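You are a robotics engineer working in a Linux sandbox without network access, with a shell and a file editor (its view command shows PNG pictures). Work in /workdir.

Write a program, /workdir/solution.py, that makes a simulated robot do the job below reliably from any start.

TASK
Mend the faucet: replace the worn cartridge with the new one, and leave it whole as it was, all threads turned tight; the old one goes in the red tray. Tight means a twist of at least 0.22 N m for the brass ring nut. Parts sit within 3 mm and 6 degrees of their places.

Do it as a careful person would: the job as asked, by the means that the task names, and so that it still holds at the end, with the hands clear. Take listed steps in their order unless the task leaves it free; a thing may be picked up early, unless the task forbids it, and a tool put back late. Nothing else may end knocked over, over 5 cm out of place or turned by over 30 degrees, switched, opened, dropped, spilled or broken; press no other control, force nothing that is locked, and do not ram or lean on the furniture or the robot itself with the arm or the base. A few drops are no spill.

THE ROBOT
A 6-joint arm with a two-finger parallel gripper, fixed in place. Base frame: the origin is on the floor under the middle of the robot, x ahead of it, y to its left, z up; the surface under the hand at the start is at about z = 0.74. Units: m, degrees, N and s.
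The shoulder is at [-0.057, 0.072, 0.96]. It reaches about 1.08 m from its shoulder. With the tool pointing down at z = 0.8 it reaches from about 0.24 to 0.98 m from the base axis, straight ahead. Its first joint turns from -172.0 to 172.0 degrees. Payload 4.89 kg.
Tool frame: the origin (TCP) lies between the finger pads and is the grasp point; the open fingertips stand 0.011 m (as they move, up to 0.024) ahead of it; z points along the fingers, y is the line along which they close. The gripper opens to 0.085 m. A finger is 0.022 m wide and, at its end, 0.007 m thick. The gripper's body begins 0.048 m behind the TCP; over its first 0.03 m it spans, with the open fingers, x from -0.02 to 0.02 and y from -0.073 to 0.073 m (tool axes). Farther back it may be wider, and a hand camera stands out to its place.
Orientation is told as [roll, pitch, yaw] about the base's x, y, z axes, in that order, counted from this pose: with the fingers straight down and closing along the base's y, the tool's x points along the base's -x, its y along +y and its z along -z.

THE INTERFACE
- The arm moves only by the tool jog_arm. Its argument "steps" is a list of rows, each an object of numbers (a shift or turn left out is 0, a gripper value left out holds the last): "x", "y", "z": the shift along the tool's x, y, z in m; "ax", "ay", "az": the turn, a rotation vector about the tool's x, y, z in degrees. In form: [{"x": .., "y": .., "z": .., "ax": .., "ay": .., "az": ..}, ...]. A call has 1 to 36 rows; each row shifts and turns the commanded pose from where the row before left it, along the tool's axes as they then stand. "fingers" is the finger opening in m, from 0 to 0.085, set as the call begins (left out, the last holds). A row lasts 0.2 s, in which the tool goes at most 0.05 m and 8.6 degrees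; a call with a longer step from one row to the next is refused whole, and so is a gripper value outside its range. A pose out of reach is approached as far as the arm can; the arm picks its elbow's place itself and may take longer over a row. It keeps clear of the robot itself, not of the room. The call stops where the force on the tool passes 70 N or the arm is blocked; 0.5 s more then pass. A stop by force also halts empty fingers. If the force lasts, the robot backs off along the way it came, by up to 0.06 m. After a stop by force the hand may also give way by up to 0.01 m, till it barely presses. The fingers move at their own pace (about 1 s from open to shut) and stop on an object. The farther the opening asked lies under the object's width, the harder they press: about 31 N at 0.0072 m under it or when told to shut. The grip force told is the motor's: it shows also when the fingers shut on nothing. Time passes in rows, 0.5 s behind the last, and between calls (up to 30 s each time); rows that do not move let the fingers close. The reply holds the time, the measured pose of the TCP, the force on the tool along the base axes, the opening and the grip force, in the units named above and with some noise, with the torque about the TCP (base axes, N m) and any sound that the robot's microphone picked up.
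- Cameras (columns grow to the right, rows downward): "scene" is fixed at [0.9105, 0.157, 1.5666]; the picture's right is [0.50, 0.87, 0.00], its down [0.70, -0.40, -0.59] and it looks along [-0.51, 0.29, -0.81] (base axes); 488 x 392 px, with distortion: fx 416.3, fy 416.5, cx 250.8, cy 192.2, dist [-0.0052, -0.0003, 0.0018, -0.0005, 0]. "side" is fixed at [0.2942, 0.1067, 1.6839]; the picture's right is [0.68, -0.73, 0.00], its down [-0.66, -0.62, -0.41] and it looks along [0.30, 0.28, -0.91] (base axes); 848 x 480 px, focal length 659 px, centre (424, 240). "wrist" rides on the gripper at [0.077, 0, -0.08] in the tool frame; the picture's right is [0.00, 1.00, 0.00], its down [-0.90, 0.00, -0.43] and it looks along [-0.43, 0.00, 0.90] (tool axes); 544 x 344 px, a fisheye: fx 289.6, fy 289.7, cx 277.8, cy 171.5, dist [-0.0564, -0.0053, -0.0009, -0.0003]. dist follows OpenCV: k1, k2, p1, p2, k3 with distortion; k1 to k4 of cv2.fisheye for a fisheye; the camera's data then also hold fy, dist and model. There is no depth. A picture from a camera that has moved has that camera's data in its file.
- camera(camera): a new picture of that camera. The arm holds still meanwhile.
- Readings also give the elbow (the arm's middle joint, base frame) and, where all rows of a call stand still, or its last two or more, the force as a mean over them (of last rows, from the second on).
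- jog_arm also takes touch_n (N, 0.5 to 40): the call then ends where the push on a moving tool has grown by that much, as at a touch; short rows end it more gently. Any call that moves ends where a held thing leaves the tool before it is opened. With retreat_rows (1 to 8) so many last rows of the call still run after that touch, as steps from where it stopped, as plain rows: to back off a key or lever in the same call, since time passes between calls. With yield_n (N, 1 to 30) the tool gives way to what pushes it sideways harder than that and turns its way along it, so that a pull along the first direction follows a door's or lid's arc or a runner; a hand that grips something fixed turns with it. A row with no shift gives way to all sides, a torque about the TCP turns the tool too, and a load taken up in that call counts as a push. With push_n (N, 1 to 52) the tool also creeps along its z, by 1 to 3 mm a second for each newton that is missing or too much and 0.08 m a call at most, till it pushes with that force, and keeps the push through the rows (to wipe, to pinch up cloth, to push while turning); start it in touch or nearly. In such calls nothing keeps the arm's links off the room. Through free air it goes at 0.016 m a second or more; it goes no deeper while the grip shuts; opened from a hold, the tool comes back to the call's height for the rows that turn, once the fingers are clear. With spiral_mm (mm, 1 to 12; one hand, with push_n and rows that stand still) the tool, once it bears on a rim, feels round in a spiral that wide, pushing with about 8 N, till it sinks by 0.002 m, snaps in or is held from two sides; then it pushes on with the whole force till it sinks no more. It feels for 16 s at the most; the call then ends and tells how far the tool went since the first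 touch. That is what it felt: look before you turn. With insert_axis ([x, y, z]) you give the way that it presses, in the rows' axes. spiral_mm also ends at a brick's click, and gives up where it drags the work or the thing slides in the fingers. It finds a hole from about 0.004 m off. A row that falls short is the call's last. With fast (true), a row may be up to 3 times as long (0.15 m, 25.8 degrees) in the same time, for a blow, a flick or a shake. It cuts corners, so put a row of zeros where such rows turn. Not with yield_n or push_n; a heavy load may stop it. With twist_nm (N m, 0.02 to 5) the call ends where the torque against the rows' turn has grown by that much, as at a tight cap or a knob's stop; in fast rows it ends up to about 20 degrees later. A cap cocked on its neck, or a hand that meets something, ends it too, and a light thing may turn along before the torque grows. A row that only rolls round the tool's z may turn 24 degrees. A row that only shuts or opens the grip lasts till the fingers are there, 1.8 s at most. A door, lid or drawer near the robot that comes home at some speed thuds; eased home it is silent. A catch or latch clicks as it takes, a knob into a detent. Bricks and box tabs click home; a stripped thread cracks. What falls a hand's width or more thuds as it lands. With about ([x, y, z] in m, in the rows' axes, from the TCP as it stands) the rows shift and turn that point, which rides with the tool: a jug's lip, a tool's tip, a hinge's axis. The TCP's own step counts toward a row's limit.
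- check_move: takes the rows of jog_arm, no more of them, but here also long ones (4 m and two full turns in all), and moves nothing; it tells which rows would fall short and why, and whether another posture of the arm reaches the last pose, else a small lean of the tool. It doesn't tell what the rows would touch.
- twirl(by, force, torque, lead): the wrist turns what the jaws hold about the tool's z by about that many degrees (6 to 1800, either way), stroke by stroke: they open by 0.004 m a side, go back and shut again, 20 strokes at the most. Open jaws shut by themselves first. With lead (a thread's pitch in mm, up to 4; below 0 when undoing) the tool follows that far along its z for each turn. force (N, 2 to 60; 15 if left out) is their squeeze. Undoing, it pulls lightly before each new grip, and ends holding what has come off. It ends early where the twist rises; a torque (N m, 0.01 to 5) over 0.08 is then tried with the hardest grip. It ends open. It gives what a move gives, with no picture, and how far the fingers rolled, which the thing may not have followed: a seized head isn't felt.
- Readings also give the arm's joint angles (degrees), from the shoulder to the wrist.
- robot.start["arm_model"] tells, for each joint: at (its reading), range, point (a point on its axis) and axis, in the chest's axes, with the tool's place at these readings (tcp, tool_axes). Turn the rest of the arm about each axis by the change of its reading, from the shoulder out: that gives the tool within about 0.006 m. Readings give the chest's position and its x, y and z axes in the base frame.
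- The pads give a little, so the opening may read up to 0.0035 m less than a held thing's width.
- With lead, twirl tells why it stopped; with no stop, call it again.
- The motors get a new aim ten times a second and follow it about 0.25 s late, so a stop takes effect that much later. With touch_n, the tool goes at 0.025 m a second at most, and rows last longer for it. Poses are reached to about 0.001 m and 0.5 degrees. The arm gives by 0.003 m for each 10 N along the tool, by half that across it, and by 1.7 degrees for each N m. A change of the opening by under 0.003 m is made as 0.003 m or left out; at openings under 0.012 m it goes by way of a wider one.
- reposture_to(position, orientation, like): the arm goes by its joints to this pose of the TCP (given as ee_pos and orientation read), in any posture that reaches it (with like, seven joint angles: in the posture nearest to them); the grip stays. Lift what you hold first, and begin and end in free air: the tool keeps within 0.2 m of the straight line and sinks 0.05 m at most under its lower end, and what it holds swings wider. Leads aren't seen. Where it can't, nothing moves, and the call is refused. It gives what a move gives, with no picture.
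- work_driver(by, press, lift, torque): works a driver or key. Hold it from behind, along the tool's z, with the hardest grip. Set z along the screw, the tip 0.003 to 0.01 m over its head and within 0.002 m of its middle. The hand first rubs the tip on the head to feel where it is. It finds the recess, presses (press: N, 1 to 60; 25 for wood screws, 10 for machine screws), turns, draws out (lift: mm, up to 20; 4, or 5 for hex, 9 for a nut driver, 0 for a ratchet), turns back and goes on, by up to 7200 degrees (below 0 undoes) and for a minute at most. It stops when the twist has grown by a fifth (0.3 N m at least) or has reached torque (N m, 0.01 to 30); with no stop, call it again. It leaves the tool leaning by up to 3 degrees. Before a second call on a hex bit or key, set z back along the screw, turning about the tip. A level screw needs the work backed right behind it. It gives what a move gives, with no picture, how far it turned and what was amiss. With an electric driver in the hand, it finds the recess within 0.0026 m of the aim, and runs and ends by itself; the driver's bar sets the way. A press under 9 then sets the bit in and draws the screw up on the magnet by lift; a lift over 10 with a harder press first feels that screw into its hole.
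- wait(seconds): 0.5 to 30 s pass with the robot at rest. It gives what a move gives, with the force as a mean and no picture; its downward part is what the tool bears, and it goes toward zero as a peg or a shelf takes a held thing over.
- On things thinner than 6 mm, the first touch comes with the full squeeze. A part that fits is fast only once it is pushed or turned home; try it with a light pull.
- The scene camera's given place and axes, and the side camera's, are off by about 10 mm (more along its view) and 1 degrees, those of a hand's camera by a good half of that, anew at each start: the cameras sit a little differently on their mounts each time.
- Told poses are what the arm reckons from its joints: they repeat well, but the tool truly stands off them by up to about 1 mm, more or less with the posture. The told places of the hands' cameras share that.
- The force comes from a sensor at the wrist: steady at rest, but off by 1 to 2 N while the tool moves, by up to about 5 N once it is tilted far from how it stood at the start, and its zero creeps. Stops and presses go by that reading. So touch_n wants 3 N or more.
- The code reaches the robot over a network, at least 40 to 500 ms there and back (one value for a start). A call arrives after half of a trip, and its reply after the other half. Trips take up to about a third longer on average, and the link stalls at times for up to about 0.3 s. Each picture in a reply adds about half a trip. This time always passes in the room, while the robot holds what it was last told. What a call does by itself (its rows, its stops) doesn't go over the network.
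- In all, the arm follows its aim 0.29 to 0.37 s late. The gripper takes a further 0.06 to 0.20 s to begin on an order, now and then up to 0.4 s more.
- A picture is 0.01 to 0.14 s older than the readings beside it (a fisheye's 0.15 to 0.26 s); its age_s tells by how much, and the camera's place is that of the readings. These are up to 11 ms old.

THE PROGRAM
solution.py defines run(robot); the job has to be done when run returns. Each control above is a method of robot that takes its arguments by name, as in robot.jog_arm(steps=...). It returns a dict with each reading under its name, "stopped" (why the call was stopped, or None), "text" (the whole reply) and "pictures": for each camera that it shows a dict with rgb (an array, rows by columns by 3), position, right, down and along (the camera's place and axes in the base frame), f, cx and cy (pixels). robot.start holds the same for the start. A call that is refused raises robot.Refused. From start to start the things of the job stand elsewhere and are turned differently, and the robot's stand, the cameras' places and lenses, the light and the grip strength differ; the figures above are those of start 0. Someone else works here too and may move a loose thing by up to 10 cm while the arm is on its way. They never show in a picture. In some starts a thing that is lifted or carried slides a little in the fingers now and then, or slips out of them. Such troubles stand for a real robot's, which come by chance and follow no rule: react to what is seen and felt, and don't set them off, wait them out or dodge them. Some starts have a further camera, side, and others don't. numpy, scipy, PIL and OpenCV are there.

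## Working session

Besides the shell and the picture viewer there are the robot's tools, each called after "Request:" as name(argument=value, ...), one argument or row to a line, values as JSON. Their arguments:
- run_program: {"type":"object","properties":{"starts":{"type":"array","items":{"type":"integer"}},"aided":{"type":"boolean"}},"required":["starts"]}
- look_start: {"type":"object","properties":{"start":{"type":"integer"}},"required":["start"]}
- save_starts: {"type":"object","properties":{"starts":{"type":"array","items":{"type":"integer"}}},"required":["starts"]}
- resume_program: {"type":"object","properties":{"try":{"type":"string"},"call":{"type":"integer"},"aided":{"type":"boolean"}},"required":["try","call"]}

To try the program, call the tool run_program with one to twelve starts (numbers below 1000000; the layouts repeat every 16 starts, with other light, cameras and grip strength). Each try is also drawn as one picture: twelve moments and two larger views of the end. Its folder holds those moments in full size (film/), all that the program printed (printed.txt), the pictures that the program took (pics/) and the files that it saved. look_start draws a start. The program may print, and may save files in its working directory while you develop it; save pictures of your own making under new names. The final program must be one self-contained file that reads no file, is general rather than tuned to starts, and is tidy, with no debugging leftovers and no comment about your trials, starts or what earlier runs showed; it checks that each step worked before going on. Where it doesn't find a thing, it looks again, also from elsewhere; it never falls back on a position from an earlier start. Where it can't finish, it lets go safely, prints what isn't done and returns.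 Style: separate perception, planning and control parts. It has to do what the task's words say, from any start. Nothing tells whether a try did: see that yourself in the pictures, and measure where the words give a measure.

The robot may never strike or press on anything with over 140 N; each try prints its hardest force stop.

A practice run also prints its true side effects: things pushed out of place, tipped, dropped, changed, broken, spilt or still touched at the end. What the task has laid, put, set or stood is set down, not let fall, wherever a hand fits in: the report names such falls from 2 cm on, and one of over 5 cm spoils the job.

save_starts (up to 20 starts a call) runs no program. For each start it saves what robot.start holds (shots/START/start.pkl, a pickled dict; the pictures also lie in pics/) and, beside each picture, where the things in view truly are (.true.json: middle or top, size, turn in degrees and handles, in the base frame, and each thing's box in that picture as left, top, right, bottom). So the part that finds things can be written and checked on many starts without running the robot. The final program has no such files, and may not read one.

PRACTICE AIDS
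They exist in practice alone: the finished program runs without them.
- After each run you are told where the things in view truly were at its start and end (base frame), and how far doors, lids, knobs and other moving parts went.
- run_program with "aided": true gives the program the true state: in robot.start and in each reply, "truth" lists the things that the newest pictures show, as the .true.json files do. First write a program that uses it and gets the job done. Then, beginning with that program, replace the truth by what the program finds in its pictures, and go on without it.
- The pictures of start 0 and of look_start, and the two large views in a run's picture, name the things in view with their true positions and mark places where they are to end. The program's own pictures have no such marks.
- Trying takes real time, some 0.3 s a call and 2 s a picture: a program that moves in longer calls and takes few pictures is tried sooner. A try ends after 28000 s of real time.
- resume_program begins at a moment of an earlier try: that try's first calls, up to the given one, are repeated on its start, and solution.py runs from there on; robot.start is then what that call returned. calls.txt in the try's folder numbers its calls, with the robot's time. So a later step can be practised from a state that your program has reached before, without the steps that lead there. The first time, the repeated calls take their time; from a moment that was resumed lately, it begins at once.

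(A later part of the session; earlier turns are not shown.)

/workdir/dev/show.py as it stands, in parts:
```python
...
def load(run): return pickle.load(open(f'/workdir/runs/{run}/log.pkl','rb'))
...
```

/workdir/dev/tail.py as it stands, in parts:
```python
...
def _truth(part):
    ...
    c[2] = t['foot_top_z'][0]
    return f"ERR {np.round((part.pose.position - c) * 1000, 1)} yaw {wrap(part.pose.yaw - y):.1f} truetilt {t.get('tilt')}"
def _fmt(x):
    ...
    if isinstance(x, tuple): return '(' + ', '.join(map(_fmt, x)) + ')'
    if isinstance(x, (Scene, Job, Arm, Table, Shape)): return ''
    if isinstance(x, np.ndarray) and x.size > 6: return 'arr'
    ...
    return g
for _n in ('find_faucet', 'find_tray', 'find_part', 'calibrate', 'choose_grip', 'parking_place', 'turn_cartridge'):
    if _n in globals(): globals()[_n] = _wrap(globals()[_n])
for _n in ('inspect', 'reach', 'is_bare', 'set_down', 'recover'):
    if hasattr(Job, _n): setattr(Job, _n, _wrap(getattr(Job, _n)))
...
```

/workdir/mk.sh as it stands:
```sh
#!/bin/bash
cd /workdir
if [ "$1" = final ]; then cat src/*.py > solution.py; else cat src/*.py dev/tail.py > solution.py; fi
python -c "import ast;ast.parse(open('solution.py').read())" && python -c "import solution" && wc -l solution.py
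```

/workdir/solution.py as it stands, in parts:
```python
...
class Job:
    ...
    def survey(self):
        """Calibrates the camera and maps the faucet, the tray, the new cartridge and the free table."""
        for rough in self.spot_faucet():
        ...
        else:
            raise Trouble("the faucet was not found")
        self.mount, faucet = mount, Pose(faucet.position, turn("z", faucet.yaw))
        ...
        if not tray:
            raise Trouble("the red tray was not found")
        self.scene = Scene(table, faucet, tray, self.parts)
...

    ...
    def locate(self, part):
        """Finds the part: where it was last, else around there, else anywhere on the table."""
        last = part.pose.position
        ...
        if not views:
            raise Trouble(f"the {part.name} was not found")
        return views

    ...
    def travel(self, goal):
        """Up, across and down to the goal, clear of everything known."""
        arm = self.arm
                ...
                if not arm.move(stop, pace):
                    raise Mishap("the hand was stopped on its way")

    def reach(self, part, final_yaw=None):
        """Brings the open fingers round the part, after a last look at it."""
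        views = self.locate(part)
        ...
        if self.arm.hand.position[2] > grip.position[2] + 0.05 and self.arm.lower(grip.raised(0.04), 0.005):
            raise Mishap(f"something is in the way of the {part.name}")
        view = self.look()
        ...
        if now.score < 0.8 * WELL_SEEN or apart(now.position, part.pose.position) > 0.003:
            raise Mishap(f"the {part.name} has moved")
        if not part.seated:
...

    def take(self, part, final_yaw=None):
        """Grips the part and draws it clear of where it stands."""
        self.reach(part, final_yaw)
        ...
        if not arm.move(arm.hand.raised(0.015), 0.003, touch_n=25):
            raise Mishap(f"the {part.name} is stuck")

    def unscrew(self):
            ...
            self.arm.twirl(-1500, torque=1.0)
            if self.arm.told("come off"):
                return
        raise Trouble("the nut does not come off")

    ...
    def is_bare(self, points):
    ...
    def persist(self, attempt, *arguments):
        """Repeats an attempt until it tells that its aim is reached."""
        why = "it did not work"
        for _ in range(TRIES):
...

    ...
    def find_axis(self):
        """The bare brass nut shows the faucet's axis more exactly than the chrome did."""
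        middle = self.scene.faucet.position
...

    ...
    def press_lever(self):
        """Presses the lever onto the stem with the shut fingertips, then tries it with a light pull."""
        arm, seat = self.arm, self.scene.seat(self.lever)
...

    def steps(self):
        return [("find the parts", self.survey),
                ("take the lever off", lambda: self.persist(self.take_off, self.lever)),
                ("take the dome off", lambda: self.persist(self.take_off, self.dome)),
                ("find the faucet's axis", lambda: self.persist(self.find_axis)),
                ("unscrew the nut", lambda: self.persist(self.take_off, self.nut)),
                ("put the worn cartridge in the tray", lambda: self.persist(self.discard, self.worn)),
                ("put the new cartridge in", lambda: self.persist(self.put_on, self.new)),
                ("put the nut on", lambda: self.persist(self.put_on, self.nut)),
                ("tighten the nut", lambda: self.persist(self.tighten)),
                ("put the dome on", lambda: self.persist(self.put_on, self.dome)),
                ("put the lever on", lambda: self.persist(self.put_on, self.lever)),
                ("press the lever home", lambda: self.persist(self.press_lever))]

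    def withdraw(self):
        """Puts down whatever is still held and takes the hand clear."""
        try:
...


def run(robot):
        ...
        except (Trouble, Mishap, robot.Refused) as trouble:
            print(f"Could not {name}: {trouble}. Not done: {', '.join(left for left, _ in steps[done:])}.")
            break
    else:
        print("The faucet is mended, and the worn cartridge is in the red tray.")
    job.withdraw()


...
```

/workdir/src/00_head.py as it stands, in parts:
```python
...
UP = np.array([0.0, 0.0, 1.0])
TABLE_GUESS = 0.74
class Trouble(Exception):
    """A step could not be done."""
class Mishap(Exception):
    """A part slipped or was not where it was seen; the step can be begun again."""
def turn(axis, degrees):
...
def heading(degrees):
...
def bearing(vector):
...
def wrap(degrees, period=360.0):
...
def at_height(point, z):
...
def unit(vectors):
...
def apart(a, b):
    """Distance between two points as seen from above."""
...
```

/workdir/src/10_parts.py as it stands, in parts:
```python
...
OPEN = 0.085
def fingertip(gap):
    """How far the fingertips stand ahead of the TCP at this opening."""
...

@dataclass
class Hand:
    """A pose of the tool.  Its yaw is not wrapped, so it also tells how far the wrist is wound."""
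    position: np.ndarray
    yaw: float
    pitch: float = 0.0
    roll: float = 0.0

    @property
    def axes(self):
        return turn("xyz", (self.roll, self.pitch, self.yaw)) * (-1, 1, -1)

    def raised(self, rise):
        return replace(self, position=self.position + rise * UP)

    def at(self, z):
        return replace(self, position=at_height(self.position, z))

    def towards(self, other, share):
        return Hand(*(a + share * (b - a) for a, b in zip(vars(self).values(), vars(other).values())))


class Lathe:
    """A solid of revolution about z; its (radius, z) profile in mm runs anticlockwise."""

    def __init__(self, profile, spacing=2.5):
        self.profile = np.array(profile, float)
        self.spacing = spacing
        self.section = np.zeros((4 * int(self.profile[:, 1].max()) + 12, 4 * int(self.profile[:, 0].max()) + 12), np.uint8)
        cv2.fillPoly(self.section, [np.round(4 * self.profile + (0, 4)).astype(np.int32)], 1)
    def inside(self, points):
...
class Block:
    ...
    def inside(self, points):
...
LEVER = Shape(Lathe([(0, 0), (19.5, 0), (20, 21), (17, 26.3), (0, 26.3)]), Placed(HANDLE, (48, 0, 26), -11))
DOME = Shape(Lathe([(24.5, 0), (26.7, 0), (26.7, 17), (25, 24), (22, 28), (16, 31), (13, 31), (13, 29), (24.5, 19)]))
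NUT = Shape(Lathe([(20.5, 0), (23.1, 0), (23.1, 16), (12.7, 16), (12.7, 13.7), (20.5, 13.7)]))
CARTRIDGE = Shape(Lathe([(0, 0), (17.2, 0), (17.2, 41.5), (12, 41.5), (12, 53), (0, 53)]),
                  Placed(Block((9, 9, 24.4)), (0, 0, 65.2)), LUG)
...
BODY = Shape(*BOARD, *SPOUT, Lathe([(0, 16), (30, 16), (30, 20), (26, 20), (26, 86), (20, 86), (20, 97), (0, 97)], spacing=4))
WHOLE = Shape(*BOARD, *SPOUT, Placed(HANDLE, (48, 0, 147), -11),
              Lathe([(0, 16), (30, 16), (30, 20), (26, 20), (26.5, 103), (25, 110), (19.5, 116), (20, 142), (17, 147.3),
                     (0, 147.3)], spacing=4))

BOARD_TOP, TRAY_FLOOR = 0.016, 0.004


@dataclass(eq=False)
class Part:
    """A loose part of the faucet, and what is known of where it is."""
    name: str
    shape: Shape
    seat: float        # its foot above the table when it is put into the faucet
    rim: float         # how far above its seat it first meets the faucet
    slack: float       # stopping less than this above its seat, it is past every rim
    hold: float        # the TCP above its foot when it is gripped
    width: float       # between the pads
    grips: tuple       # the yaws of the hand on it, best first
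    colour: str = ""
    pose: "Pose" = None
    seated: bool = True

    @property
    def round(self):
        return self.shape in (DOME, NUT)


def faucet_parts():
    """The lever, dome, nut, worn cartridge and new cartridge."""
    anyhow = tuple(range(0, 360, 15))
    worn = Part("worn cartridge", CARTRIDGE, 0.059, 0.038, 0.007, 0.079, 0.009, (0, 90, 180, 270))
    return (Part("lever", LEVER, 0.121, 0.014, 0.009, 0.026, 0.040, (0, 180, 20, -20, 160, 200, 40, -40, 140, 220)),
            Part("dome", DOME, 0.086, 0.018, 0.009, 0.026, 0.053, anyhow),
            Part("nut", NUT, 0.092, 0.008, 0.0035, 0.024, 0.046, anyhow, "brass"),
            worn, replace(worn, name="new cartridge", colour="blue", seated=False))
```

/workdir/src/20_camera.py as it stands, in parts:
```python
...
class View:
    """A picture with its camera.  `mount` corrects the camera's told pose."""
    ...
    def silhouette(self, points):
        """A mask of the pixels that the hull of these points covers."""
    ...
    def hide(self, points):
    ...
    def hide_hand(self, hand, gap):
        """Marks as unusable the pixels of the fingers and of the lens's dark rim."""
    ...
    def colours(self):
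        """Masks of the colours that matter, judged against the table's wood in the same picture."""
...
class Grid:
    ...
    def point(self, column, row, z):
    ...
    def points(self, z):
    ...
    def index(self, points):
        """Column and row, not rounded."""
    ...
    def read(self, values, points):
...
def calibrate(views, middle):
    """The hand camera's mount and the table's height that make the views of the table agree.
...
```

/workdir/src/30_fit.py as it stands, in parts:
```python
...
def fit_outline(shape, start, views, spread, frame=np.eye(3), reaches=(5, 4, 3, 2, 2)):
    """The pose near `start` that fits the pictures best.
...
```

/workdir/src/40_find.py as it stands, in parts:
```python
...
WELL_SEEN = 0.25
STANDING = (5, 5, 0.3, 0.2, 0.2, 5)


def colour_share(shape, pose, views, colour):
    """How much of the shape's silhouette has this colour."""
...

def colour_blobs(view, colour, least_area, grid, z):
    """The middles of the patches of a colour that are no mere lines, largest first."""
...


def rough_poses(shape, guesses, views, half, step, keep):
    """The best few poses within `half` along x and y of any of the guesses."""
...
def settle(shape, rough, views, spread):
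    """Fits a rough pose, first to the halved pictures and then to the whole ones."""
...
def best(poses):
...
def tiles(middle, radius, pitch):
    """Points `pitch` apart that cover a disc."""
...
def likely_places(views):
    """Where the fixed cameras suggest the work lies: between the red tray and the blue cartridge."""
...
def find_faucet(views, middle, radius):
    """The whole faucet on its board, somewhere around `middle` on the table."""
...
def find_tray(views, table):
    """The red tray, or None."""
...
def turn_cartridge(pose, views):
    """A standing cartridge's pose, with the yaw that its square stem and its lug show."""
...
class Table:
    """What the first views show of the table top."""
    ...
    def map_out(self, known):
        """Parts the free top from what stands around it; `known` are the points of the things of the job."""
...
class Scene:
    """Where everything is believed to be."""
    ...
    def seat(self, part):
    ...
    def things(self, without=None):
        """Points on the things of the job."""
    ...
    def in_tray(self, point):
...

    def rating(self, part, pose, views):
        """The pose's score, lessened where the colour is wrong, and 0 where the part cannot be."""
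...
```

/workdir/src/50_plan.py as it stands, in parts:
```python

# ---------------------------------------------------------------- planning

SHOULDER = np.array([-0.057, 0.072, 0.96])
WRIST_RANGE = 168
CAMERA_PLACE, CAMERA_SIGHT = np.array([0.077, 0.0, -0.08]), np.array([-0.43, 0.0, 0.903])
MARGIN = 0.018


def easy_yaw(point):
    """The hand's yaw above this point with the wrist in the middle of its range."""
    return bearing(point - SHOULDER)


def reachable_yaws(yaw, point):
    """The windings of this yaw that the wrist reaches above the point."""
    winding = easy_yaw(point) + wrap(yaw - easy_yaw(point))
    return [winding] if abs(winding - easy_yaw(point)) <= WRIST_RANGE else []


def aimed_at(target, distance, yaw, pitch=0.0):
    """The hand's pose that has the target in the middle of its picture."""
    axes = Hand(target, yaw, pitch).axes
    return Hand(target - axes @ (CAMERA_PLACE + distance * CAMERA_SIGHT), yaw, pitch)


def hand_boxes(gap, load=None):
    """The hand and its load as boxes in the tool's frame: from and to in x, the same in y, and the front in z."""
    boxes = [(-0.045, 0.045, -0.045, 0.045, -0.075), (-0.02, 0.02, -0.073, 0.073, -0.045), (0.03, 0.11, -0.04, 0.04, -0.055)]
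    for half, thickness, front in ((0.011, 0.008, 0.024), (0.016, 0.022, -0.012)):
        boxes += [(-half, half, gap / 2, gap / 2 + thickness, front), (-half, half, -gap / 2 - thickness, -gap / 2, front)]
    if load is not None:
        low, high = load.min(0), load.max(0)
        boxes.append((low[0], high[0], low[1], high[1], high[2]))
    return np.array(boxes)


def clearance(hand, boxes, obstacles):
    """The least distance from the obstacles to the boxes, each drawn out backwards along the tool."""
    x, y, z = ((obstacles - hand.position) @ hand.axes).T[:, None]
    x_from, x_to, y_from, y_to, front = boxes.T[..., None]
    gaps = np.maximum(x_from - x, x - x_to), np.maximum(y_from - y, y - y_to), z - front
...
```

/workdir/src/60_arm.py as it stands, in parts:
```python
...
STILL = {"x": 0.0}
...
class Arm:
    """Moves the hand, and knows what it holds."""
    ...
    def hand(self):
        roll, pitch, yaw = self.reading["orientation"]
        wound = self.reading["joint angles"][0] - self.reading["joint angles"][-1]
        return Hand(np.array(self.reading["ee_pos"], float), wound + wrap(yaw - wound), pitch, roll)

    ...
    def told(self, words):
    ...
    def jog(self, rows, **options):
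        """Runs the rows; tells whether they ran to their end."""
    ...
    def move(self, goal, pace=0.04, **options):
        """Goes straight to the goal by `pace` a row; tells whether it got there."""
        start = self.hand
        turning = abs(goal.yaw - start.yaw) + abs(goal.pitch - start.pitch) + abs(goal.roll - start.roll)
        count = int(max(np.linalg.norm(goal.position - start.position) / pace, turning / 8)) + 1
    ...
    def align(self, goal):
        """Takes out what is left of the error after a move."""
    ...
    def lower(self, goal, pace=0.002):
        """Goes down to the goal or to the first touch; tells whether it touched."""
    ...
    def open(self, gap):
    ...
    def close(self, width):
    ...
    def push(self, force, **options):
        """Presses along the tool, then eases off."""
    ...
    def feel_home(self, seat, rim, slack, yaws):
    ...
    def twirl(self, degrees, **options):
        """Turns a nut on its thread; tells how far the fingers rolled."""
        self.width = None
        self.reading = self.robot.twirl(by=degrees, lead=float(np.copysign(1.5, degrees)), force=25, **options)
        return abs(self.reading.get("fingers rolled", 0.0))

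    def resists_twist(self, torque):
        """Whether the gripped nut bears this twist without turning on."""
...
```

```bash
cd /workdir && python - <<'E'
import pickle,numpy as np
d=pickle.load(open('shots/0/start.pkl','rb'))
print({k:v for k,v in d.items() if k not in('pictures','text','arm_model')})
import pprint; pprint.pprint(d['arm_model'],width=200)
E
python - <<'E'
import sys; sys.path.insert(0,'/workdir/dev')
from t_cal import *
from scipy.spatial import ConvexHull
H=ConvexHull(LEVER.points)
eq=np.round(H.equations,3); A={}
for s,e in zip(H.simplices,eq):
    p=LEVER.points[s]; a=np.linalg.norm(np.cross(p[1]-p[0],p[2]-p[0]))/2
    A[tuple(e)]=A.get(tuple(e),0)+a
for e,a in sorted(A.items(),key=lambda x:-x[1])[:10]:
    up=-np.array(e[:3]); print(e,round(a*1e6),'roll',np.degrees(np.arctan2(up[1],up[2])).round(1),'pitch',np.degrees(-np.arcsin(up[0])).round(1))
E
```

```text
{'stopped': None, 't': 0.0, 'ee_pos': [0.1691, 0.432, 1.0571], 'orientation': [0.0, 0.0, 0.0], 'ft_force': [0.0, 0.0, 0.0], 'ft_torque': [0.0, 0.0, 0.0], 'finger_gap': 0.0851, 'grip_force': 0.1, 'joint angles': [58.3, -7.9, 0.0, 110.0, 102.1, 90.0, 58.4], 'elbow': [0.0232, -0.046, 1.3809], 'chest position': [0.0001, -0.0002, 0.9601], 'chest axes': [[1.0, 0.0, 0.0], [0.0, 1.0, 0.0], [0.0, 0.0, 1.0]]}
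{'at': [58.32, -7.92, 0.0, 109.98, 102.11, 90.0, 58.36],
 'axis': [[0.0, 0.0, 1.0], [-0.851, 0.5251, 0.0], [0.0, 0.0, 0.0], [-0.851, 0.5251, 0.0], [0.851, -0.5251, 0.0], [-0.5251, -0.851, -0.0008], [0.0005, 0.0007, -1.0]],
 'point': [[0.06, 0.0, 0.0], [-0.0574, 0.0725, 0.0], [-0.0574, 0.0725, 0.0], [0.0233, -0.0462, 0.4209], [0.2246, 0.2801, 0.339], [0.1165, 0.3468, 0.339], [0.1691, 0.4319, 0.2391]],
 'range': [[-170.0, 170.0], [-95.0, 112.0], [0.0, 0.0], [2.0, 164.0], [-66.0, 273.0], [-170.0, 170.0], [-175.0, 175.0]],
 'slides': [False, False, False, False, False, False, False],
 'tcp': [0.1691, 0.432, 0.0971],
 'tool_axes': [[-1.0, 0.0007, -0.0005], [0.0007, 1.0, 0.0007], [0.0005, 0.0007, -1.0]]}
(np.float64(-0.0), np.float64(0.0), np.float64(-1.0), np.float64(0.0)) 1191 roll -0.0 pitch -0.0
(np.float64(0.156), np.float64(-0.987), np.float64(-0.023), np.float64(-0.019)) 764 roll 88.7 pitch 9.0
(np.float64(0.156), np.float64(0.987), np.float64(-0.023), np.float64(-0.019)) 764 roll -88.7 pitch 9.0
(np.float64(-0.08), np.float64(0.0), np.float64(0.997), np.float64(-0.028)) 639 roll -180.0 pitch -4.6
(np.float64(0.449), np.float64(0.0), np.float64(-0.894), np.float64(-0.009)) 446 roll -0.0 pitch 26.7
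(np.float64(0.054), np.float64(-0.868), np.float64(0.493), np.float64(-0.028)) 232 roll 119.6 pitch 3.1
(np.float64(0.054), np.float64(0.868), np.float64(0.493), np.float64(-0.028)) 232 roll -119.6 pitch 3.1
(np.float64(-0.08), np.float64(-0.006), np.float64(0.997), np.float64(-0.028)) 121 roll 179.7 pitch -4.6
(np.float64(-0.08), np.float64(0.006), np.float64(0.997), np.float64(-0.028)) 121 roll -179.7 pitch -4.6
(np.float64(-0.081), np.float64(0.018), np.float64(0.997), np.float64(-0.028)) 117 roll -179.0 pitch -4.6
```

```bash
cd /workdir && cp -r src dev/src_015 && python - <<'E'
import re
def sub(path, old, new, cnt=1):
    s=open(path).read(); assert s.count(old)>=1, (path, old); open(path,'w').write(s.replace(old,new,cnt))

# ---- parts
p='src/10_parts.py'
pose_src='''@dataclass
class Pose:
    """Where a shape stands, and the share of its outline that the pictures bear out."""
    position: np.ndarray
    axes: np.ndarray = field(default_factory=lambda: np.eye(3))
    score: float = 0.0

    @property
    def yaw(self):
        return bearing(self.axes[:, 0])

    @property
    def tilt(self):
        return np.degrees(np.arccos(np.clip(self.axes[2, 2], -1, 1)))

    def place(self, points):
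        return self.position + np.asarray(points) @ self.axes.T

    def local(self, points):
        return (np.asarray(points) - self.position) @ self.axes

    def moved(self, step, pivot):
        """After a shift step[:3] and a turn step[3:] (radians) about the pivot."""
        spin = Rotation.from_rotvec(step[3:]).as_matrix()
        return Pose(pivot + spin @ (self.position - pivot) + step[:3], spin @ self.axes)


'''
sub('src/30_fit.py', pose_src, '')
sub(p, '@dataclass\nclass Hand:', pose_src+'@dataclass\nclass Hand:')
sub(p, '''        return Hand(*(a + share * (b - a) for a, b in zip(vars(self).values(), vars(other).values())))
''', '''        return Hand(*(a + share * (b - a) for a, b in zip(vars(self).values(), vars(other).values())))

    def grasp_of(self, pose):
        """A pose in the room, told in the tool's frame."""
        return Pose((pose.position - self.position) @ self.axes, self.axes.T @ pose.axes)

    def carries(self, grasp):
        """A pose in the tool's frame, told in the room."""
        return Pose(self.position + self.axes @ grasp.position, self.axes @ grasp.axes)
''')
s=open(p).read(); s=s[:s.index('BOARD_TOP, TRAY_FLOOR')]+'''BOARD_TOP, TRAY_FLOOR = 0.016, 0.004
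ASKEW, FALLEN = 6, 30


@dataclass(eq=False)
class Part:
    """A loose part of the faucet, and what is known of where it is."""
    name: str
    shape: Shape
    seat: float        # its foot above the table when it is put into the faucet
    rim: float         # how far above its seat it first meets the faucet
    slack: float       # stopping less than this above its seat, it is past every rim
    hold: float        # the TCP above its foot when it is gripped standing
    width: float       # between the pads then
    grips: tuple       # the yaws of the hand on it then, best first
    pinch: float       # how far from its foot it is gripped when it has fallen
    girth: float       # between the pads then
    rests: tuple       # how it can rest on a table, standing first: roll, pitch, and the yaws worth telling apart
    colour: str = ""
    pose: Pose = None
    seated: bool = True

    @property
    def round(self):
        return self.shape in (DOME, NUT)

    @property
    def middle(self):
        return self.pose.place(self.shape.middle)

    @property
    def span(self):
        return self.girth if self.pose.tilt > FALLEN else self.width


def faucet_parts():
    """The lever, dome, nut, worn cartridge and new cartridge."""
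    anyhow = range(0, 360, 12)
    lever = Part("lever", LEVER, seat=0.121, rim=0.014, slack=0.009, hold=0.026, width=0.040, pinch=0.002, girth=0.039,
                 grips=(0, 180, 20, -20, 160, 200, 40, -40, 140, 220),
                 rests=((0, 0, anyhow), (180, -4.6, anyhow), (89, 9, anyhow), (-89, 9, anyhow)))
    dome = Part("dome", DOME, seat=0.086, rim=0.018, slack=0.009, hold=0.026, width=0.053, pinch=0.012, girth=0.053,
                grips=tuple(anyhow), rests=((0, 0, [0]), (180, 0, [0]), (0, 97, anyhow)))
    nut = Part("nut", NUT, seat=0.092, rim=0.008, slack=0.0035, hold=0.024, width=0.046, pinch=0.012, girth=0.046,
               grips=tuple(anyhow), rests=((0, 0, [0]), (180, 0, [0]), (0, 90, anyhow)), colour="brass")
    worn = Part("worn cartridge", CARTRIDGE, seat=0.059, rim=0.038, slack=0.007, hold=0.079, width=0.009, pinch=0.022,
                girth=0.0344, grips=(0, 90, 180, 270), rests=((0, 0, [0, 30, 60]), (0, 90, anyhow)))
    return lever, dome, nut, worn, replace(worn, name="new cartridge", colour="blue", seated=False)
'''
open(p,'w').write(s)

# ---- finding
p='src/40_find.py'
sub(p,'''STANDING = (5, 5, 0.3, 0.2, 0.2, 5)
''','''STANDING, LYING, LEANING = (5, 5, 0.3, 0.2, 0.2, 5), (5, 5, 1, 3, 3, 5), (4, 4, 4, 8, 8, 8)
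''')
s=open(p).read(); s=s[:s.index('    def rating(self')]+'''    def on_faucet(self, point):
        return apart(point, self.faucet.position) < 0.015 and point[2] > self.table.z + 0.06

    def rating(self, part, pose, views):
        """The pose's score, lessened where it is unlikely or the colour is wrong, and 0 where the part cannot be."""
        middle, points = pose.place(part.shape.middle), pose.place(part.shape.points)
        others = [other.middle for other in self.parts if other is not part and other.pose and not other.seated]
        resting = self.table.z - 0.006 < points[:, 2].min() < self.floor(middle) + 0.006
        in_the_way = BODY.inside(self.faucet.local(points + 0.003 * UP)).mean() > 0.05
        if any(apart(middle, other) < 0.025 for other in others) or not self.table.grid.read(self.table.room, middle) > 0:
            return 0.0
        if not self.on_faucet(middle) and (in_the_way or not resting):
            return 0.0
        coloured = min(1.0, colour_share(part.shape, pose, views, part.colour) / 0.2) if part.colour else 1.0
        return pose.score * coloured * (0.9 if pose.tilt > ASKEW else 1.0)


def resting_poses(shape, rest, spot):
    """The poses of a shape that rests in this way with its middle over the spot."""
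    roll, pitch, yaws = rest
    axes = turn("xy", (roll, pitch))
    offset = -at_height(axes @ shape.middle, (shape.points @ axes[2]).min())
    return [Pose(spot + turn("z", yaw) @ offset, turn("z", yaw) @ axes) for yaw in yaws]


def find_part(part, scene, views, middle, radius):
    """The likeliest pose of the part, standing or fallen, on the faucet or within `radius` of `middle`; or None."""
    shape, small, pitch = part.shape, [view.halved for view in views], min(0.08, 2 * radius)
    fits = []
    for z in (scene.table.z, scene.table.z + BOARD_TOP):
        spots = [spot for spot in tiles(at_height(middle, z), radius, pitch)
                 if any(abs(scene.floor(near) - z) < 0.006 for near in tiles(spot, pitch / 2, pitch / 2))
                 and scene.table.grid.read(scene.table.room, np.array(tiles(spot, pitch / 2, pitch / 2))).any()]
        for rest in part.rests:
            guesses = [pose for spot in spots for pose in resting_poses(shape, rest, spot)]
            fits += [settle(shape, rough, views, LYING if rough.tilt > ASKEW else STANDING)
                     for rough in rough_poses(shape, guesses, small, pitch / 2, 0.0025, 5)]
    if apart(middle, scene.faucet.position) < radius + 0.05:
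        for rise in (0.0, part.slack + 0.003, part.rim):
            guesses = resting_poses(shape, part.rests[0], scene.seat(part).position + rise * UP)
            fits += [settle(shape, rough, views, (2, 2, 3, 2, 2, 5)) for rough in rough_poses(shape, guesses, small, 0.003, 0.003, 2)]
    for pose in fits:
        pose.score = scene.rating(part, pose, views)
    for rested in sorted(fits, key=lambda pose: -pose.score)[:3]:
        leaning = settle(shape, settle(shape, rested, views, LEANING), views, LEANING)
        leaning.score = scene.rating(part, leaning, views) - 0.06
        fits.append(leaning)
    return best(pose for pose in fits if pose.score > 0)
'''
open(p,'w').write(s)

open('src/50_plan.py','w').write('''
# ---------------------------------------------------------------- planning

BASE = np.array([0.06, 0.0, 0.96])             # where the arm's first two axes cross
ARM_LENGTH, WRIST_RADIUS, WRIST_RANGE = 0.812, 0.06, 165
TOOL_LINK, WRIST_LINK, SIDE_LINK = 0.242, 0.1, 0.134
CAMERA_PLACE, CAMERA_SIGHT = np.array([0.077, 0.0, -0.08]), np.array([-0.43, 0.0, 0.903])
LEAST_PITCH, MOST_PITCH = -30, 66              # beyond these, the camera or the wrist would meet the table
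MARGIN = 0.018


def easy_yaw(point):
    """The hand's yaw above this point with the wrist in the middle of its range."""
    return bearing(point - BASE) - np.degrees(np.arcsin(min(SIDE_LINK / apart(point, BASE), 1.0)))


def wound(yaw, point):
    """The winding of this yaw that is nearest to the middle of the wrist's range above the point."""
    return easy_yaw(point) + wrap(yaw - easy_yaw(point))


def wrist_joints(hand):
    """The places of the wrist's three joints, from the hand to the forearm."""
    middle = hand.position - TOOL_LINK * hand.axes[:, 2]
    side = heading(easy_yaw(middle) + 90)
    before = middle - WRIST_LINK * unit(np.cross(hand.axes[:, 2], side))
    return np.array([middle, before, before - SIDE_LINK * side])


def within_length(hand):
    return np.linalg.norm(wrist_joints(hand)[2] - BASE) < ARM_LENGTH


def reachable(hand):
    joints = wrist_joints(hand)
    return (within_length(hand) and joints[:, 2].min() > TABLE_GUESS + WRIST_RADIUS + 0.015
            and abs(hand.yaw - easy_yaw(joints[0])) < WRIST_RANGE - 0.3 * abs(hand.pitch))


def drawn_in(hand):
    """The same pose, brought as much nearer to the robot as the arm's length asks."""
    while not within_length(hand) and apart(hand.position, BASE) > 0.4:
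        hand = replace(hand, position=hand.position - 0.004 * heading(bearing(hand.position - BASE)))
    return hand


def sunk(hand, least):
    """The same pose, as much lower as the arm's length asks, but not under `least`."""
    while not within_length(hand) and hand.position[2] - 0.004 > least:
        hand = hand.raised(-0.004)
    return hand


def aimed_at(target, distance, yaw, pitch=0.0):
    """The hand's pose that has the target in the middle of its picture."""
    axes = Hand(target, yaw, pitch).axes
    return Hand(target - axes @ (CAMERA_PLACE + distance * CAMERA_SIGHT), yaw, pitch)


def hand_boxes(gap):
    """The hand as boxes in the tool's frame: from and to in x, the same in y, and the front in z."""
    boxes = [(-0.045, 0.045, -0.045, 0.045, -0.075), (-0.02, 0.02, -0.073, 0.073, -0.045), (0.03, 0.11, -0.04, 0.04, -0.055)]
    for half, thickness, front in ((0.011, 0.008, 0.024), (0.016, 0.022, -0.012)):
        boxes += [(-half, half, gap / 2, gap / 2 + thickness, front), (-half, half, -gap / 2 - thickness, -gap / 2, front)]
    return np.array(boxes)


def travel_boxes(gap, load=None):
    """The hand's boxes, with one more for the load or for the space between the fingers."""
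    low, high = ((-0.011, -gap / 2), (0.011, gap / 2, 0.024)) if load is None else (load.min(0), load.max(0))
    return np.vstack([hand_boxes(gap), (low[0], high[0], low[1], high[1], high[2])])


def lowest(hand, boxes):
    """The height of the boxes' lowest corner."""
    x, y, z = hand.axes[2]
    return hand.position[2] + ((x * boxes[:, :2]).min(1) + (y * boxes[:, 2:4]).min(1) + z * boxes[:, 4]).min()


def clearance(hand, boxes, obstacles):
    """The least distance from the obstacles to the wrist and to the boxes, each drawn out back to the wrist."""
    x, y, z = ((obstacles - hand.position) @ hand.axes).T[:, None]
    x_from, x_to, y_from, y_to, front = boxes.T[..., None]
    gaps = np.maximum(x_from - x, x - x_to), np.maximum(y_from - y, y - y_to), np.maximum(z - front, -TOOL_LINK - z)
    to_wrist = np.linalg.norm(obstacles - wrist_joints(hand)[:, None], axis=-1).min() - WRIST_RADIUS
    return float(min(np.sqrt(sum(np.maximum(gap, 0) ** 2 for gap in gaps).min()), to_wrist))


def safe_height(start, goal, boxes, scene, obstacles):
    """The lowest height at which the hand passes from above `start` to above `goal`.

    It stays clear of everything known, and of any part that may have been put in its way.
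    """
    z = scene.table.z + CARTRIDGE.high[2] + MARGIN - min(lowest(hand.at(0), boxes) for hand in (start, goal))
    count = int(apart(start.position, goal.position) / 0.015 + (abs(goal.yaw - start.yaw) + abs(goal.pitch - start.pitch)) / 8)
    for share in np.linspace(1, 0, count + 1):
        while z < scene.table.z + 0.34 and clearance(start.towards(goal, share).at(z), boxes, obstacles) < MARGIN:
            z += 0.004
    return z


def route(start, goal, boxes, scene, obstacles):
    """The stops of a way up, across with the fingers down, and down to the goal."""
    corners = [start, replace(start, pitch=0.0), replace(goal, pitch=0.0), goal]
    z = max(safe_height(a, b, boxes, scene, obstacles) for a, b in zip(corners, corners[1:]))
    raised = [corner.at(max(corner.position[2], z)) for corner in corners]
    across = [hand for hand in (raised[1].towards(raised[2], share) for share in np.linspace(0, 1, 21)) if within_length(hand)]
    ends = [sunk(high, min(corner.position[2], z - 0.04)) for high, corner in zip(raised, corners)]
    return [*ends[:2], *across[:1], *across[-1:], *ends[2:], sunk(goal, z - 0.04)]


def slants(part, final_yaw, scene):
    """Grips from above on a standing part that can then be turned to `final_yaw`, each with its cost."""
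    place, faucet = part.pose.place(part.hold * UP), scene.faucet.position
    for grip in part.grips:
        hand = Hand(place, wound(part.pose.yaw + grip, place))
        end = 0.0 if final_yaw is None or part.round else wrap(final_yaw + grip - easy_yaw(faucet))
        aslant = abs(wrap(grip, 180)) if part.shape is LEVER else 0.0
        if abs(end) < WRIST_RANGE - 10:
            yield hand, abs(hand.yaw - easy_yaw(place)) + abs(end) + 2 * aslant


def tipping_pitch(grasp):
    """The hand's pitch that brings the held part nearest to upright; 0 if it would have to tip the other way."""
    x, _, z = grasp.axes[:, 2]
    pitch = wrap(np.degrees(np.arctan2(x, -z)) - 60) + 60
    return min(pitch, MOST_PITCH) if pitch > 10 else 0.0


def pinches(part, scene):
    """Grips across the axis of a fallen part, each with its cost: mostly the tilt that is left after tipping it."""
    axis, place = part.pose.axes[:, 2], part.pose.place(part.pinch * UP)
    yaws = part.pose.yaw + np.array([90, -90]) if part.shape is LEVER else bearing(-axis) + np.arange(0, 360, 15)
    for yaw in yaws:
        for pitch in (LEAST_PITCH, LEAST_PITCH / 2, 0.0) if abs(heading(yaw + 90) @ axis) < 0.2 else ():
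            hand = Hand(place, wound(yaw, place), pitch)
            hand.position = place - 0.012 * hand.axes[:, 2]
            floor = part.pose.place(part.shape.points)[:, 2].min()
            hand = hand.raised(max(0.0, max(floor, scene.floor(place)) + 0.002 - lowest(hand, hand_boxes(part.girth))))
            grasp = hand.grasp_of(part.pose)
            yield hand, 12 * replace(hand, pitch=tipping_pitch(grasp)).carries(grasp).tilt + abs(hand.yaw - easy_yaw(place))


def choose_grip(part, scene, final_yaw=None):
    """The hand's pose and opening for taking the part."""
    obstacles, choices = scene.obstacles(without=part), []
    for hand, cost in pinches(part, scene) if part.pose.tilt > FALLEN else slants(part, final_yaw, scene):
        for spare in (0.02, 0.01) if reachable(hand) else ():
            room = min(clearance(hand, hand_boxes(part.span + spare), obstacles), 0.01)
            choices.append((room * (spare / 0.02) ** 0.5 - 5e-6 * cost, hand, part.span + spare))
    if not choices:
        raise Mishap(f"the {part.name} is out of reach")
    return max(choices, key=lambda choice: choice[0])[1:]


def parking_turns(part, grasp, yaw, easy):
    """Ways to turn the hand for setting the part down; for a fallen part, with the pinch that may have to follow."""
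    origin, pitch = np.zeros(3), tipping_pitch(grasp)
    if part.pose.tilt <= FALLEN and not pitch:
        return [[Hand(origin, yaw)], [Hand(origin, easy)]]
    return [[Hand(origin, easy + aside + (0 if pitch else 180), pitch), Hand(origin, easy + aside, LEAST_PITCH)]
            for aside in (-90, -70, -105, -50, -30)]


def parking_place(part, grasp, yaw, scene):
    """The hand's pose for setting the held part down on free table, near the faucet and clear of everything."""
    obstacles, faucet = scene.obstacles(without=part), scene.faucet.position
    from_above, boxes, spots = cKDTree(obstacles[:, :2]), hand_boxes(part.span + 0.02), np.array(tiles(faucet, 0.32, 0.01))
    choices = []
    for rank, hands in enumerate(parking_turns(part, grasp, yaw, easy_yaw(faucet))):
        points = hands[0].carries(grasp).place(part.shape.points)
        rise = -min(points[:, 2].min(), lowest(hands[0], boxes) + 0.002)
        spread = spots[:, None] + points[::10]
        spaces = np.minimum(scene.table.grid.read(scene.table.room, spread) - 0.02, from_above.query(spread[..., :2])[0]).min(1)
        choices += [(apart(spot, faucet) + 0.4 * apart(spot, BASE) + 0.03 * rank + 10 * max(0.045 - space, 0), spot + rise * UP, hands)
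                    for spot, space in zip(spots, spaces) if space > 0.012]
    for _, position, hands in sorted(choices, key=lambda choice: choice[0]):
        hands = [replace(hand, position=position) for hand in hands]
        if all(reachable(hand) and clearance(hand, boxes, obstacles) > 0.012 for hand in hands):
            return hands[0]
    raise Trouble(f"there is no room to put the {part.name} down")
''')

p='src/60_arm.py'
sub(p,'''        wound = self.reading["joint angles"][0] - self.reading["joint angles"][-1]
        return Hand(np.array(self.reading["ee_pos"], float), wound + wrap(yaw - wound), pitch, roll)''',
'''        winding = self.reading["joint angles"][0] - self.reading["joint angles"][-1]
        return Hand(np.array(self.reading["ee_pos"], float), winding + wrap(yaw - winding), pitch, roll)''')
sub(p,'''        start = self.hand
        turning =''','''        start, goal = self.hand, drawn_in(goal)
        turning =''')
sub(p,'''        """Turns a nut on its thread; tells how far the fingers rolled."""
        self.width = None
        self.reading = self.robot.twirl(by=degrees, lead=float(np.copysign(1.5, degrees)), force=25, **options)
        return abs(self.reading.get("fingers rolled", 0.0))
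''','''        """Turns a nut on its thread."""
        self.width = None
        self.reading = self.robot.twirl(by=degrees, lead=float(np.copysign(1.5, degrees)), force=25, **options)
''')
E
sed -i 's/def slants/def top_grips/; s/else slants(/else top_grips(/' src/50_plan.py
```

```text
(no output)
```

```bash
cd /workdir && cat > src/70_job.py <<'E'

# ---------------------------------------------------------------- the job

TRIES = 9
TIGHT = 0.4
# Views of the table around the faucet: offset of the aim in x and y, distance, yaw and pitch.
SURVEY = ((-0.08, -0.08, 0.30, 0, 20), (0.0, -0.05, 0.36, 0, 0), (-0.05, -0.05, 0.33, 45, 0), (-0.02, -0.03, 0.33, 90, -10),
          (0.0, -0.05, 0.33, 135, 0), (0.0, -0.05, 0.33, 180, 0), (-0.05, -0.08, 0.30, 180, 20), (-0.05, -0.08, 0.30, 90, 20))
# Ever wider searches for a lost part: radius, height of the hand, and its yaws.
SEARCH = ((0.14, 0.22, (0, 90)), (0.14, 0.2, (180, -45)), (0.35, 0.3, (45, 135)), (0.35, 0.3, (0, 90, 180)))


class Job:
    def __init__(self, robot):
        self.robot, self.arm = robot, Arm(robot)
        self.lever, self.dome, self.nut, self.worn, self.new = self.parts = faucet_parts()
        self.mount, self.scene = np.zeros(6), None
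        self.held = self.grasp = None

    @property
    def load(self):
        """The points of the held part in the tool's frame."""
        return self.grasp.place(self.held.shape.points) if self.held else None

    # ---- looking

    def look(self):
        view = View(self.robot.camera(camera="wrist")["pictures"]["wrist"], self.mount)
        hand = self.arm.hand
        view.hide_hand(hand, self.arm.gap)
        if self.held:
            view.hide(hand.position + self.load @ hand.axes.T)
        view.faucet = self.scene and self.scene.faucet
        return view

    def look_from_above(self, point, yaws, height=0.125):
        views = []
        for yaw in yaws:
            self.hover(drawn_in(Hand(at_height(point, self.scene.table.z + height), yaw)))
            views.append(self.look())
        return views

    def spot_faucet(self):
        """Rough poses of the faucet, seen from the height at which the hand starts."""
        z = self.arm.hand.position[2]
        cameras = [name for name in self.robot.start["pictures"] if name != "wrist"]
        places = likely_places([View(self.robot.camera(camera=name)["pictures"][name]) for name in cameras])
        places += [at_height(BASE + 0.7 * heading(angle), TABLE_GUESS) for angle in (50, 30, 70, 10, -10)]
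        for place in places:
            views = []
            for yaw in (60, 120):
                self.arm.move(aimed_at(place, 0.42, yaw).at(z))
                views.append(self.look())
            faucet = find_faucet(views, place, 0.22)
            if faucet.score > WELL_SEEN:
                yield faucet

    def survey(self):
        """Calibrates the camera and maps the faucet, the tray, the new cartridge and the free table."""
        for rough in self.spot_faucet():
            views = []
            for x, y, distance, yaw, pitch in SURVEY:
                self.arm.move(aimed_at(at_height(rough.position + (x, y, 0), TABLE_GUESS + 0.02), distance, yaw, pitch))
                views.append(self.look())
            self.arm.move(Hand(self.arm.hand.position, 90).at(self.robot.start["ee_pos"][2]))
            mount, z, agreeing = calibrate(views, rough.position + (-0.05, -0.05, 0))
            faucet = find_faucet(views[1::2], at_height(rough.position, z), 0.05)
            faucet = fit_outline(WHOLE, faucet, views, (3, 3, 1, 0.05, 0.05, 2))
            if agreeing > 100 and faucet.score > 1.25 * WELL_SEEN:
                break
        else:
            raise Trouble("the faucet was not found")
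        self.mount, faucet = mount, Pose(faucet.position, turn("z", faucet.yaw))
        table = Table(views, faucet)
        tray = find_tray(views[::2], table) or find_tray(views[1::2], table)
        if not tray:
            raise Trouble("the red tray was not found")
        self.scene = Scene(table, faucet, tray, self.parts)
        table.map_out(self.scene.things())
        for view in views:
            view.faucet = faucet
        self.new.pose = find_part(self.new, self.scene, views[1::2], faucet.position, 0.35)
        if not self.new.pose:
            self.new.pose = Pose(faucet.position - (0.15, 0, 0))
            self.locate(self.new)
        table.map_out(self.scene.things())

    def inspect(self, part):
        """Looks closely at where the part should be and takes its pose; tells whether it is there."""
        middle, keyed = part.middle, part is self.new and not part.seated
        yaws = [easy_yaw(middle) + yaw for yaw in ((-135, -45, 45, 135) if keyed else (-45, 45))]
        views = self.look_from_above(middle, yaws if self.arm.hand.yaw < easy_yaw(middle) else yaws[::-1])
        if part.seated:
            pose = fit_outline(part.shape, part.pose, views, (2, 2, 1.5, 0.2, 0.2, 2), reaches=(3, 2, 2))
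        else:
            pose = find_part(part, self.scene, views, middle, 0.03)
        if not pose or pose.score < WELL_SEEN:
            return False
        standing_cartridge = part.shape is CARTRIDGE and not part.seated and pose.tilt < ASKEW
        part.pose = turn_cartridge(pose, views) if standing_cartridge else pose
        return True

    def locate(self, part):
        """Finds the part: where it was last, else around there, else anywhere on the table."""
        last = part.middle
        for radius, height, yaws in SEARCH:
            if self.inspect(part):
                return
            part.seated = False
            middle = last if radius < 0.3 else self.scene.faucet.position - (0.05, 0.05, 0)
            part.pose = find_part(part, self.scene, self.look_from_above(middle, yaws, height), middle, radius) or part.pose
        if not self.inspect(part):
            raise Trouble(f"the {part.name} was not found")

    # ---- handling

    def travel(self, goal):
        """Up, across and down to the goal, clear of everything known."""
        arm = self.arm
        for stop in route(arm.hand, goal, travel_boxes(arm.gap, self.load), self.scene, self.scene.obstacles(without=self.held)):
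            hand = arm.hand
            if np.linalg.norm(stop.position - hand.position) > 0.003 or abs(stop.yaw - hand.yaw) + abs(stop.pitch - hand.pitch) > 2:
                if not arm.move(stop, 0.025 if self.held else 0.04):
                    raise Mishap("the hand was stopped on its way")

    def hover(self, goal):
        """Travels to the lowest safe height above the goal."""
        z = safe_height(goal, goal, travel_boxes(self.arm.gap, self.load), self.scene, self.scene.obstacles(without=self.held))
        self.travel(goal.at(max(z, goal.position[2])))

    def reach(self, part, final_yaw=None):
        """Brings the open fingers round the part, after a last look at it."""
        self.locate(part)
        grip, gap = choose_grip(part, self.scene, final_yaw)
        self.hover(grip)
        now = fit_outline(part.shape, part.pose, [self.look()], STANDING, reaches=(4, 3, 2))
        if now.score < 0.7 * WELL_SEEN or apart(now.place(part.shape.middle), part.middle) > 0.003:
            raise Mishap(f"the {part.name} has moved")
        self.arm.open(gap)
        if self.arm.lower(grip, 0.005):
            raise Mishap(f"something is in the way of the {part.name}")
        self.arm.align(grip)

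    def take(self, part, final_yaw=None):
        """Grips the part and draws it clear of where it stands."""
        self.reach(part, final_yaw)
        arm, grasp = self.arm, self.arm.hand.grasp_of(part.pose)
        if part is self.nut and part.seated:
            self.unscrew()
        arm.close(part.span)
        part.seated = False
        if not arm.move(arm.hand.raised(0.015), 0.003, touch_n=25):
            raise Mishap(f"the {part.name} is stuck")
        self.held, self.grasp = part, grasp

    def unscrew(self):
        """Undoes the nut until a light pull lifts it."""
        arm, grip = self.arm, self.scene.seat(self.nut).place(self.nut.hold * UP)
        for degrees in (900, 250, 250, 250, 500, 500, 1000):
            arm.twirl(-degrees, torque=1.0)
            if arm.told("come off"):
                return
            arm.move(Hand(grip, arm.hand.yaw), 0.004)
            arm.close(self.nut.width)
            if arm.move(arm.hand.raised(0.005), 0.001, touch_n=6):
                return
        raise Trouble("the nut does not come off")

    def let_go(self, rise=0.04):
        """Opens the fingers a little, draws the hand up, and opens them wide."""
        self.held = None
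        if self.arm.reading["grip_force"] > 10:
            self.arm.open(self.arm.gap + 0.02)
        self.arm.move(self.arm.hand.raised(rise), 0.02)
        self.arm.open(OPEN)

    def set_down(self, goal):
        """Lowers the held part until it rests, with the hand at about `goal`, and lets it go; tells whether it could."""
        if all(self.arm.lower(goal.raised(0.014), 0.005) for _ in range(2)):
            return False
        self.arm.lower(goal.raised(-0.005))
        self.held.pose = goal.carries(self.grasp)
        self.let_go()
        return True

    def park(self):
        """Puts the held part on a free piece of the table, tipping it towards upright if it had fallen."""
        part = self.held
        for _ in range(TRIES):
            goal = parking_place(part, self.grasp, self.arm.hand.yaw, self.scene)
            self.hover(goal)
            spot = at_height(goal.position, self.scene.table.z)
            footprint = (goal.carries(self.grasp).place(part.shape.points) - spot) * (1.3, 1.3, 0) + spot
            if is_bare(self.look(), footprint) and self.set_down(goal):
                return
            self.scene.clutter.append(spot + CARTRIDGE.points[::2])
        raise Trouble(f"there is no room to put the {part.name} down")

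    def take_upright(self, part, final_yaw=None):
        """Takes the part and tells whether it is held upright; if not, it is set down nearer to upright."""
        self.take(part, final_yaw)
        if part.pose.tilt > ASKEW:
            self.park()
        return self.held is part

    def put_in_tray(self):
        for rise in np.linspace(0.1, 0.2, TRIES):
            expected = self.scene.tray.position
            spot = expected - 0.012 * heading(bearing(expected - BASE)) + (TRAY_FLOOR + self.held.hold) * UP
            goal = Hand(spot, self.arm.hand.yaw if reachable(Hand(spot, self.arm.hand.yaw)) else easy_yaw(spot))
            self.hover(drawn_in(goal.raised(rise)))
            tray = find_tray([self.look()], self.scene.table)
            self.scene.tray = tray or self.scene.tray
            if tray and apart(tray.position, expected) < 0.008:
                self.hover(goal)
                if self.set_down(goal):
                    return
        raise Trouble("the red tray was not found")

    def recover(self):
        """After a mishap: empties the hand and draws it up, so that the next try begins with a look."""
        arm = self.arm
        if self.held:
            if arm.width:
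                arm.lower(arm.hand.at(self.scene.table.z))
            under = at_height(arm.hand.position, self.scene.floor(arm.hand.position))
            self.held.pose = Pose(under, turn("z", arm.hand.carries(self.grasp).yaw))
        self.let_go()

    def persist(self, attempt, *arguments):
        """Repeats an attempt until it tells that its aim is reached."""
        why = "it did not work"
        for _ in range(TRIES):
            try:
                if attempt(*arguments):
                    return
            except Mishap as mishap:
                why = str(mishap)
                self.recover()
        raise Trouble(why)

    # ---- the steps

    def take_off(self, part):
        if not part.seated:
            self.locate(part)
        if apart(part.middle, self.scene.faucet.position) < 0.08:
            self.take(part)
            self.park()
            self.locate(part)
        return apart(part.middle, self.scene.faucet.position) >= 0.08

    def find_axis(self):
        """The bare brass nut shows the faucet's axis more exactly than the chrome did."""
        middle = self.scene.faucet.position
        views = self.look_from_above(middle, easy_yaw(middle) + np.array([135, 45, -45, -135]))
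        nut = fit_outline(NUT, Pose(middle + (self.nut.seat - 0.004) * UP), views, (2, 2, 2, 0.1, 0.1, 1))
        if nut.score > WELL_SEEN:
            self.scene.faucet.position = at_height(nut.position, middle[2])
            self.nut.pose, self.worn.pose = Pose(nut.position), self.scene.seat(self.worn)
        return nut.score > WELL_SEEN

    def discard(self, part):
        if not self.take_upright(part):
            return False
        self.put_in_tray()
        self.locate(part)
        return self.scene.in_tray(part.middle)

    def put_on(self, part):
        arm, seat = self.arm, self.scene.seat(part)
        if not self.take_upright(part, seat.yaw):
            return False
        yaw = easy_yaw(seat.position) if part.round else arm.hand.yaw + seat.yaw - arm.hand.carries(self.grasp).yaw
        goal = Hand(seat.position + part.hold * UP, wound(yaw, seat.position))
        self.travel(goal.raised(part.rim + MARGIN))
        if not arm.feel_home(goal, part.rim, part.slack, (0, 0) if part.round else (0, 5, -5, 10, -10)):
            self.park()
            return False
        arm.push(8)
        self.let_go()
        part.pose, part.seated = seat, True
        part.seated = self.inspect(part)
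        return part.seated

    def tighten(self):
        arm, seat = self.arm, self.scene.seat(self.nut)
        grip = Hand(seat.position + self.nut.hold * UP, easy_yaw(seat.position))
        self.hover(grip)
        arm.open(self.nut.width + 0.02)
        for _ in range(4):
            arm.lower(replace(grip, yaw=arm.hand.yaw), 0.004)
            arm.twirl(1500, torque=TIGHT)
            if arm.reading["stopped"]:
                break
        arm.close(self.nut.width)
        tight = arm.resists_twist(0.3)
        self.let_go()
        return tight

    def press_lever(self):
        """Presses the lever onto the stem with the shut fingertips, then tries it with a light pull."""
        arm, seat = self.arm, self.scene.seat(self.lever)
        grip = Hand(seat.position + self.lever.hold * UP, wound(seat.yaw, seat.position))
        self.hover(grip)
        arm.jog([STILL], fingers=0.0)
        arm.lower(grip.raised(fingertip(0.0) - 0.004))
        any("snap" in arm.push(force) for force in (30, 38, 46))
        arm.move(grip.raised(0.04), 0.01)
        arm.open(self.lever.width + 0.02)
        arm.lower(grip, 0.004)
        arm.jog([STILL] * 4)
        unloaded = arm.lift
        arm.close(self.lever.width)
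        fast = arm.resists_pull(unloaded, 2.5)
        self.let_go()
        self.lever.pose = seat
        return fast and self.inspect(self.lever)

    def steps(self):
        return [("find the parts", self.survey),
                ("take the lever off", lambda: self.persist(self.take_off, self.lever)),
                ("take the dome off", lambda: self.persist(self.take_off, self.dome)),
                ("find the faucet's axis", lambda: self.persist(self.find_axis)),
                ("unscrew the nut", lambda: self.persist(self.take_off, self.nut)),
                ("put the worn cartridge in the tray", lambda: self.persist(self.discard, self.worn)),
                ("put the new cartridge in", lambda: self.persist(self.put_on, self.new)),
                ("put the nut on", lambda: self.persist(self.put_on, self.nut)),
                ("tighten the nut", lambda: self.persist(self.tighten)),
                ("put the dome on", lambda: self.persist(self.put_on, self.dome)),
                ("put the lever on", lambda: self.persist(self.put_on, self.lever)),
                ("press the lever home", lambda: self.persist(self.press_lever))]

    def withdraw(self):
        """Puts down whatever is still held and takes the hand clear."""
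        try:
            if self.held:
                self.park()
        except (Trouble, Mishap):
            pass
        self.recover()
        hand = self.arm.hand
        self.arm.move(Hand(hand.position, hand.yaw).at(self.robot.start["ee_pos"][2]))


def run(robot):
    job = Job(robot)
    steps = job.steps()
    for done, (name, step) in enumerate(steps):
        try:
            step()
        except (Trouble, Mishap, robot.Refused) as trouble:
            print(f"Could not {name}: {trouble}. Not done: {', '.join(left for left, _ in steps[done:])}.")
            break
    else:
        print("The faucet is mended, and the worn cartridge is in the red tray.")
    job.withdraw()
E
python - <<'E'
def sub(path, old, new, cnt=1):
    s=open(path).read(); assert s.count(old)>=1, (path, old); open(path,'w').write(s.replace(old,new,cnt))
sub('/workdir/src/40_find.py','''def colour_blobs(''','''def is_bare(view, points):
    """Whether the picture shows nothing but wood within these points of the table."""
    patch = view.silhouette(points) & view.usable
    return (patch & ~view.colours["wood"]).sum() <= 0.12 * patch.sum()


def colour_blobs(''')
p='/workdir/dev/tail.py'
sub(p,"'parking_place', 'turn_cartridge')","'parking_place', 'turn_cartridge', 'is_bare')")
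sub(p,"('inspect', 'reach', 'is_bare', 'set_down', 'recover')","('inspect', 'reach', 'set_down', 'recover', 'unscrew')")
sub(p,"if isinstance(x, (Scene, Job, Arm, Table, Shape)): return ''","if isinstance(x, (Scene, Job, Arm, Table, Shape, View)): return ''")
sub(p,'''    return f"ERR {np.round''','''    if t.get('tilt', 0) > 5: return f"TOPPLED true centre {t['centre']} yaw {y} tilt {t['tilt']} z {t['foot_top_z']} mine {part.pose.place((part.shape.low + part.shape.high) / 2)}"
    return f"ERR {np.round''')
E
./mk.sh
```

```text
1578 solution.py
```

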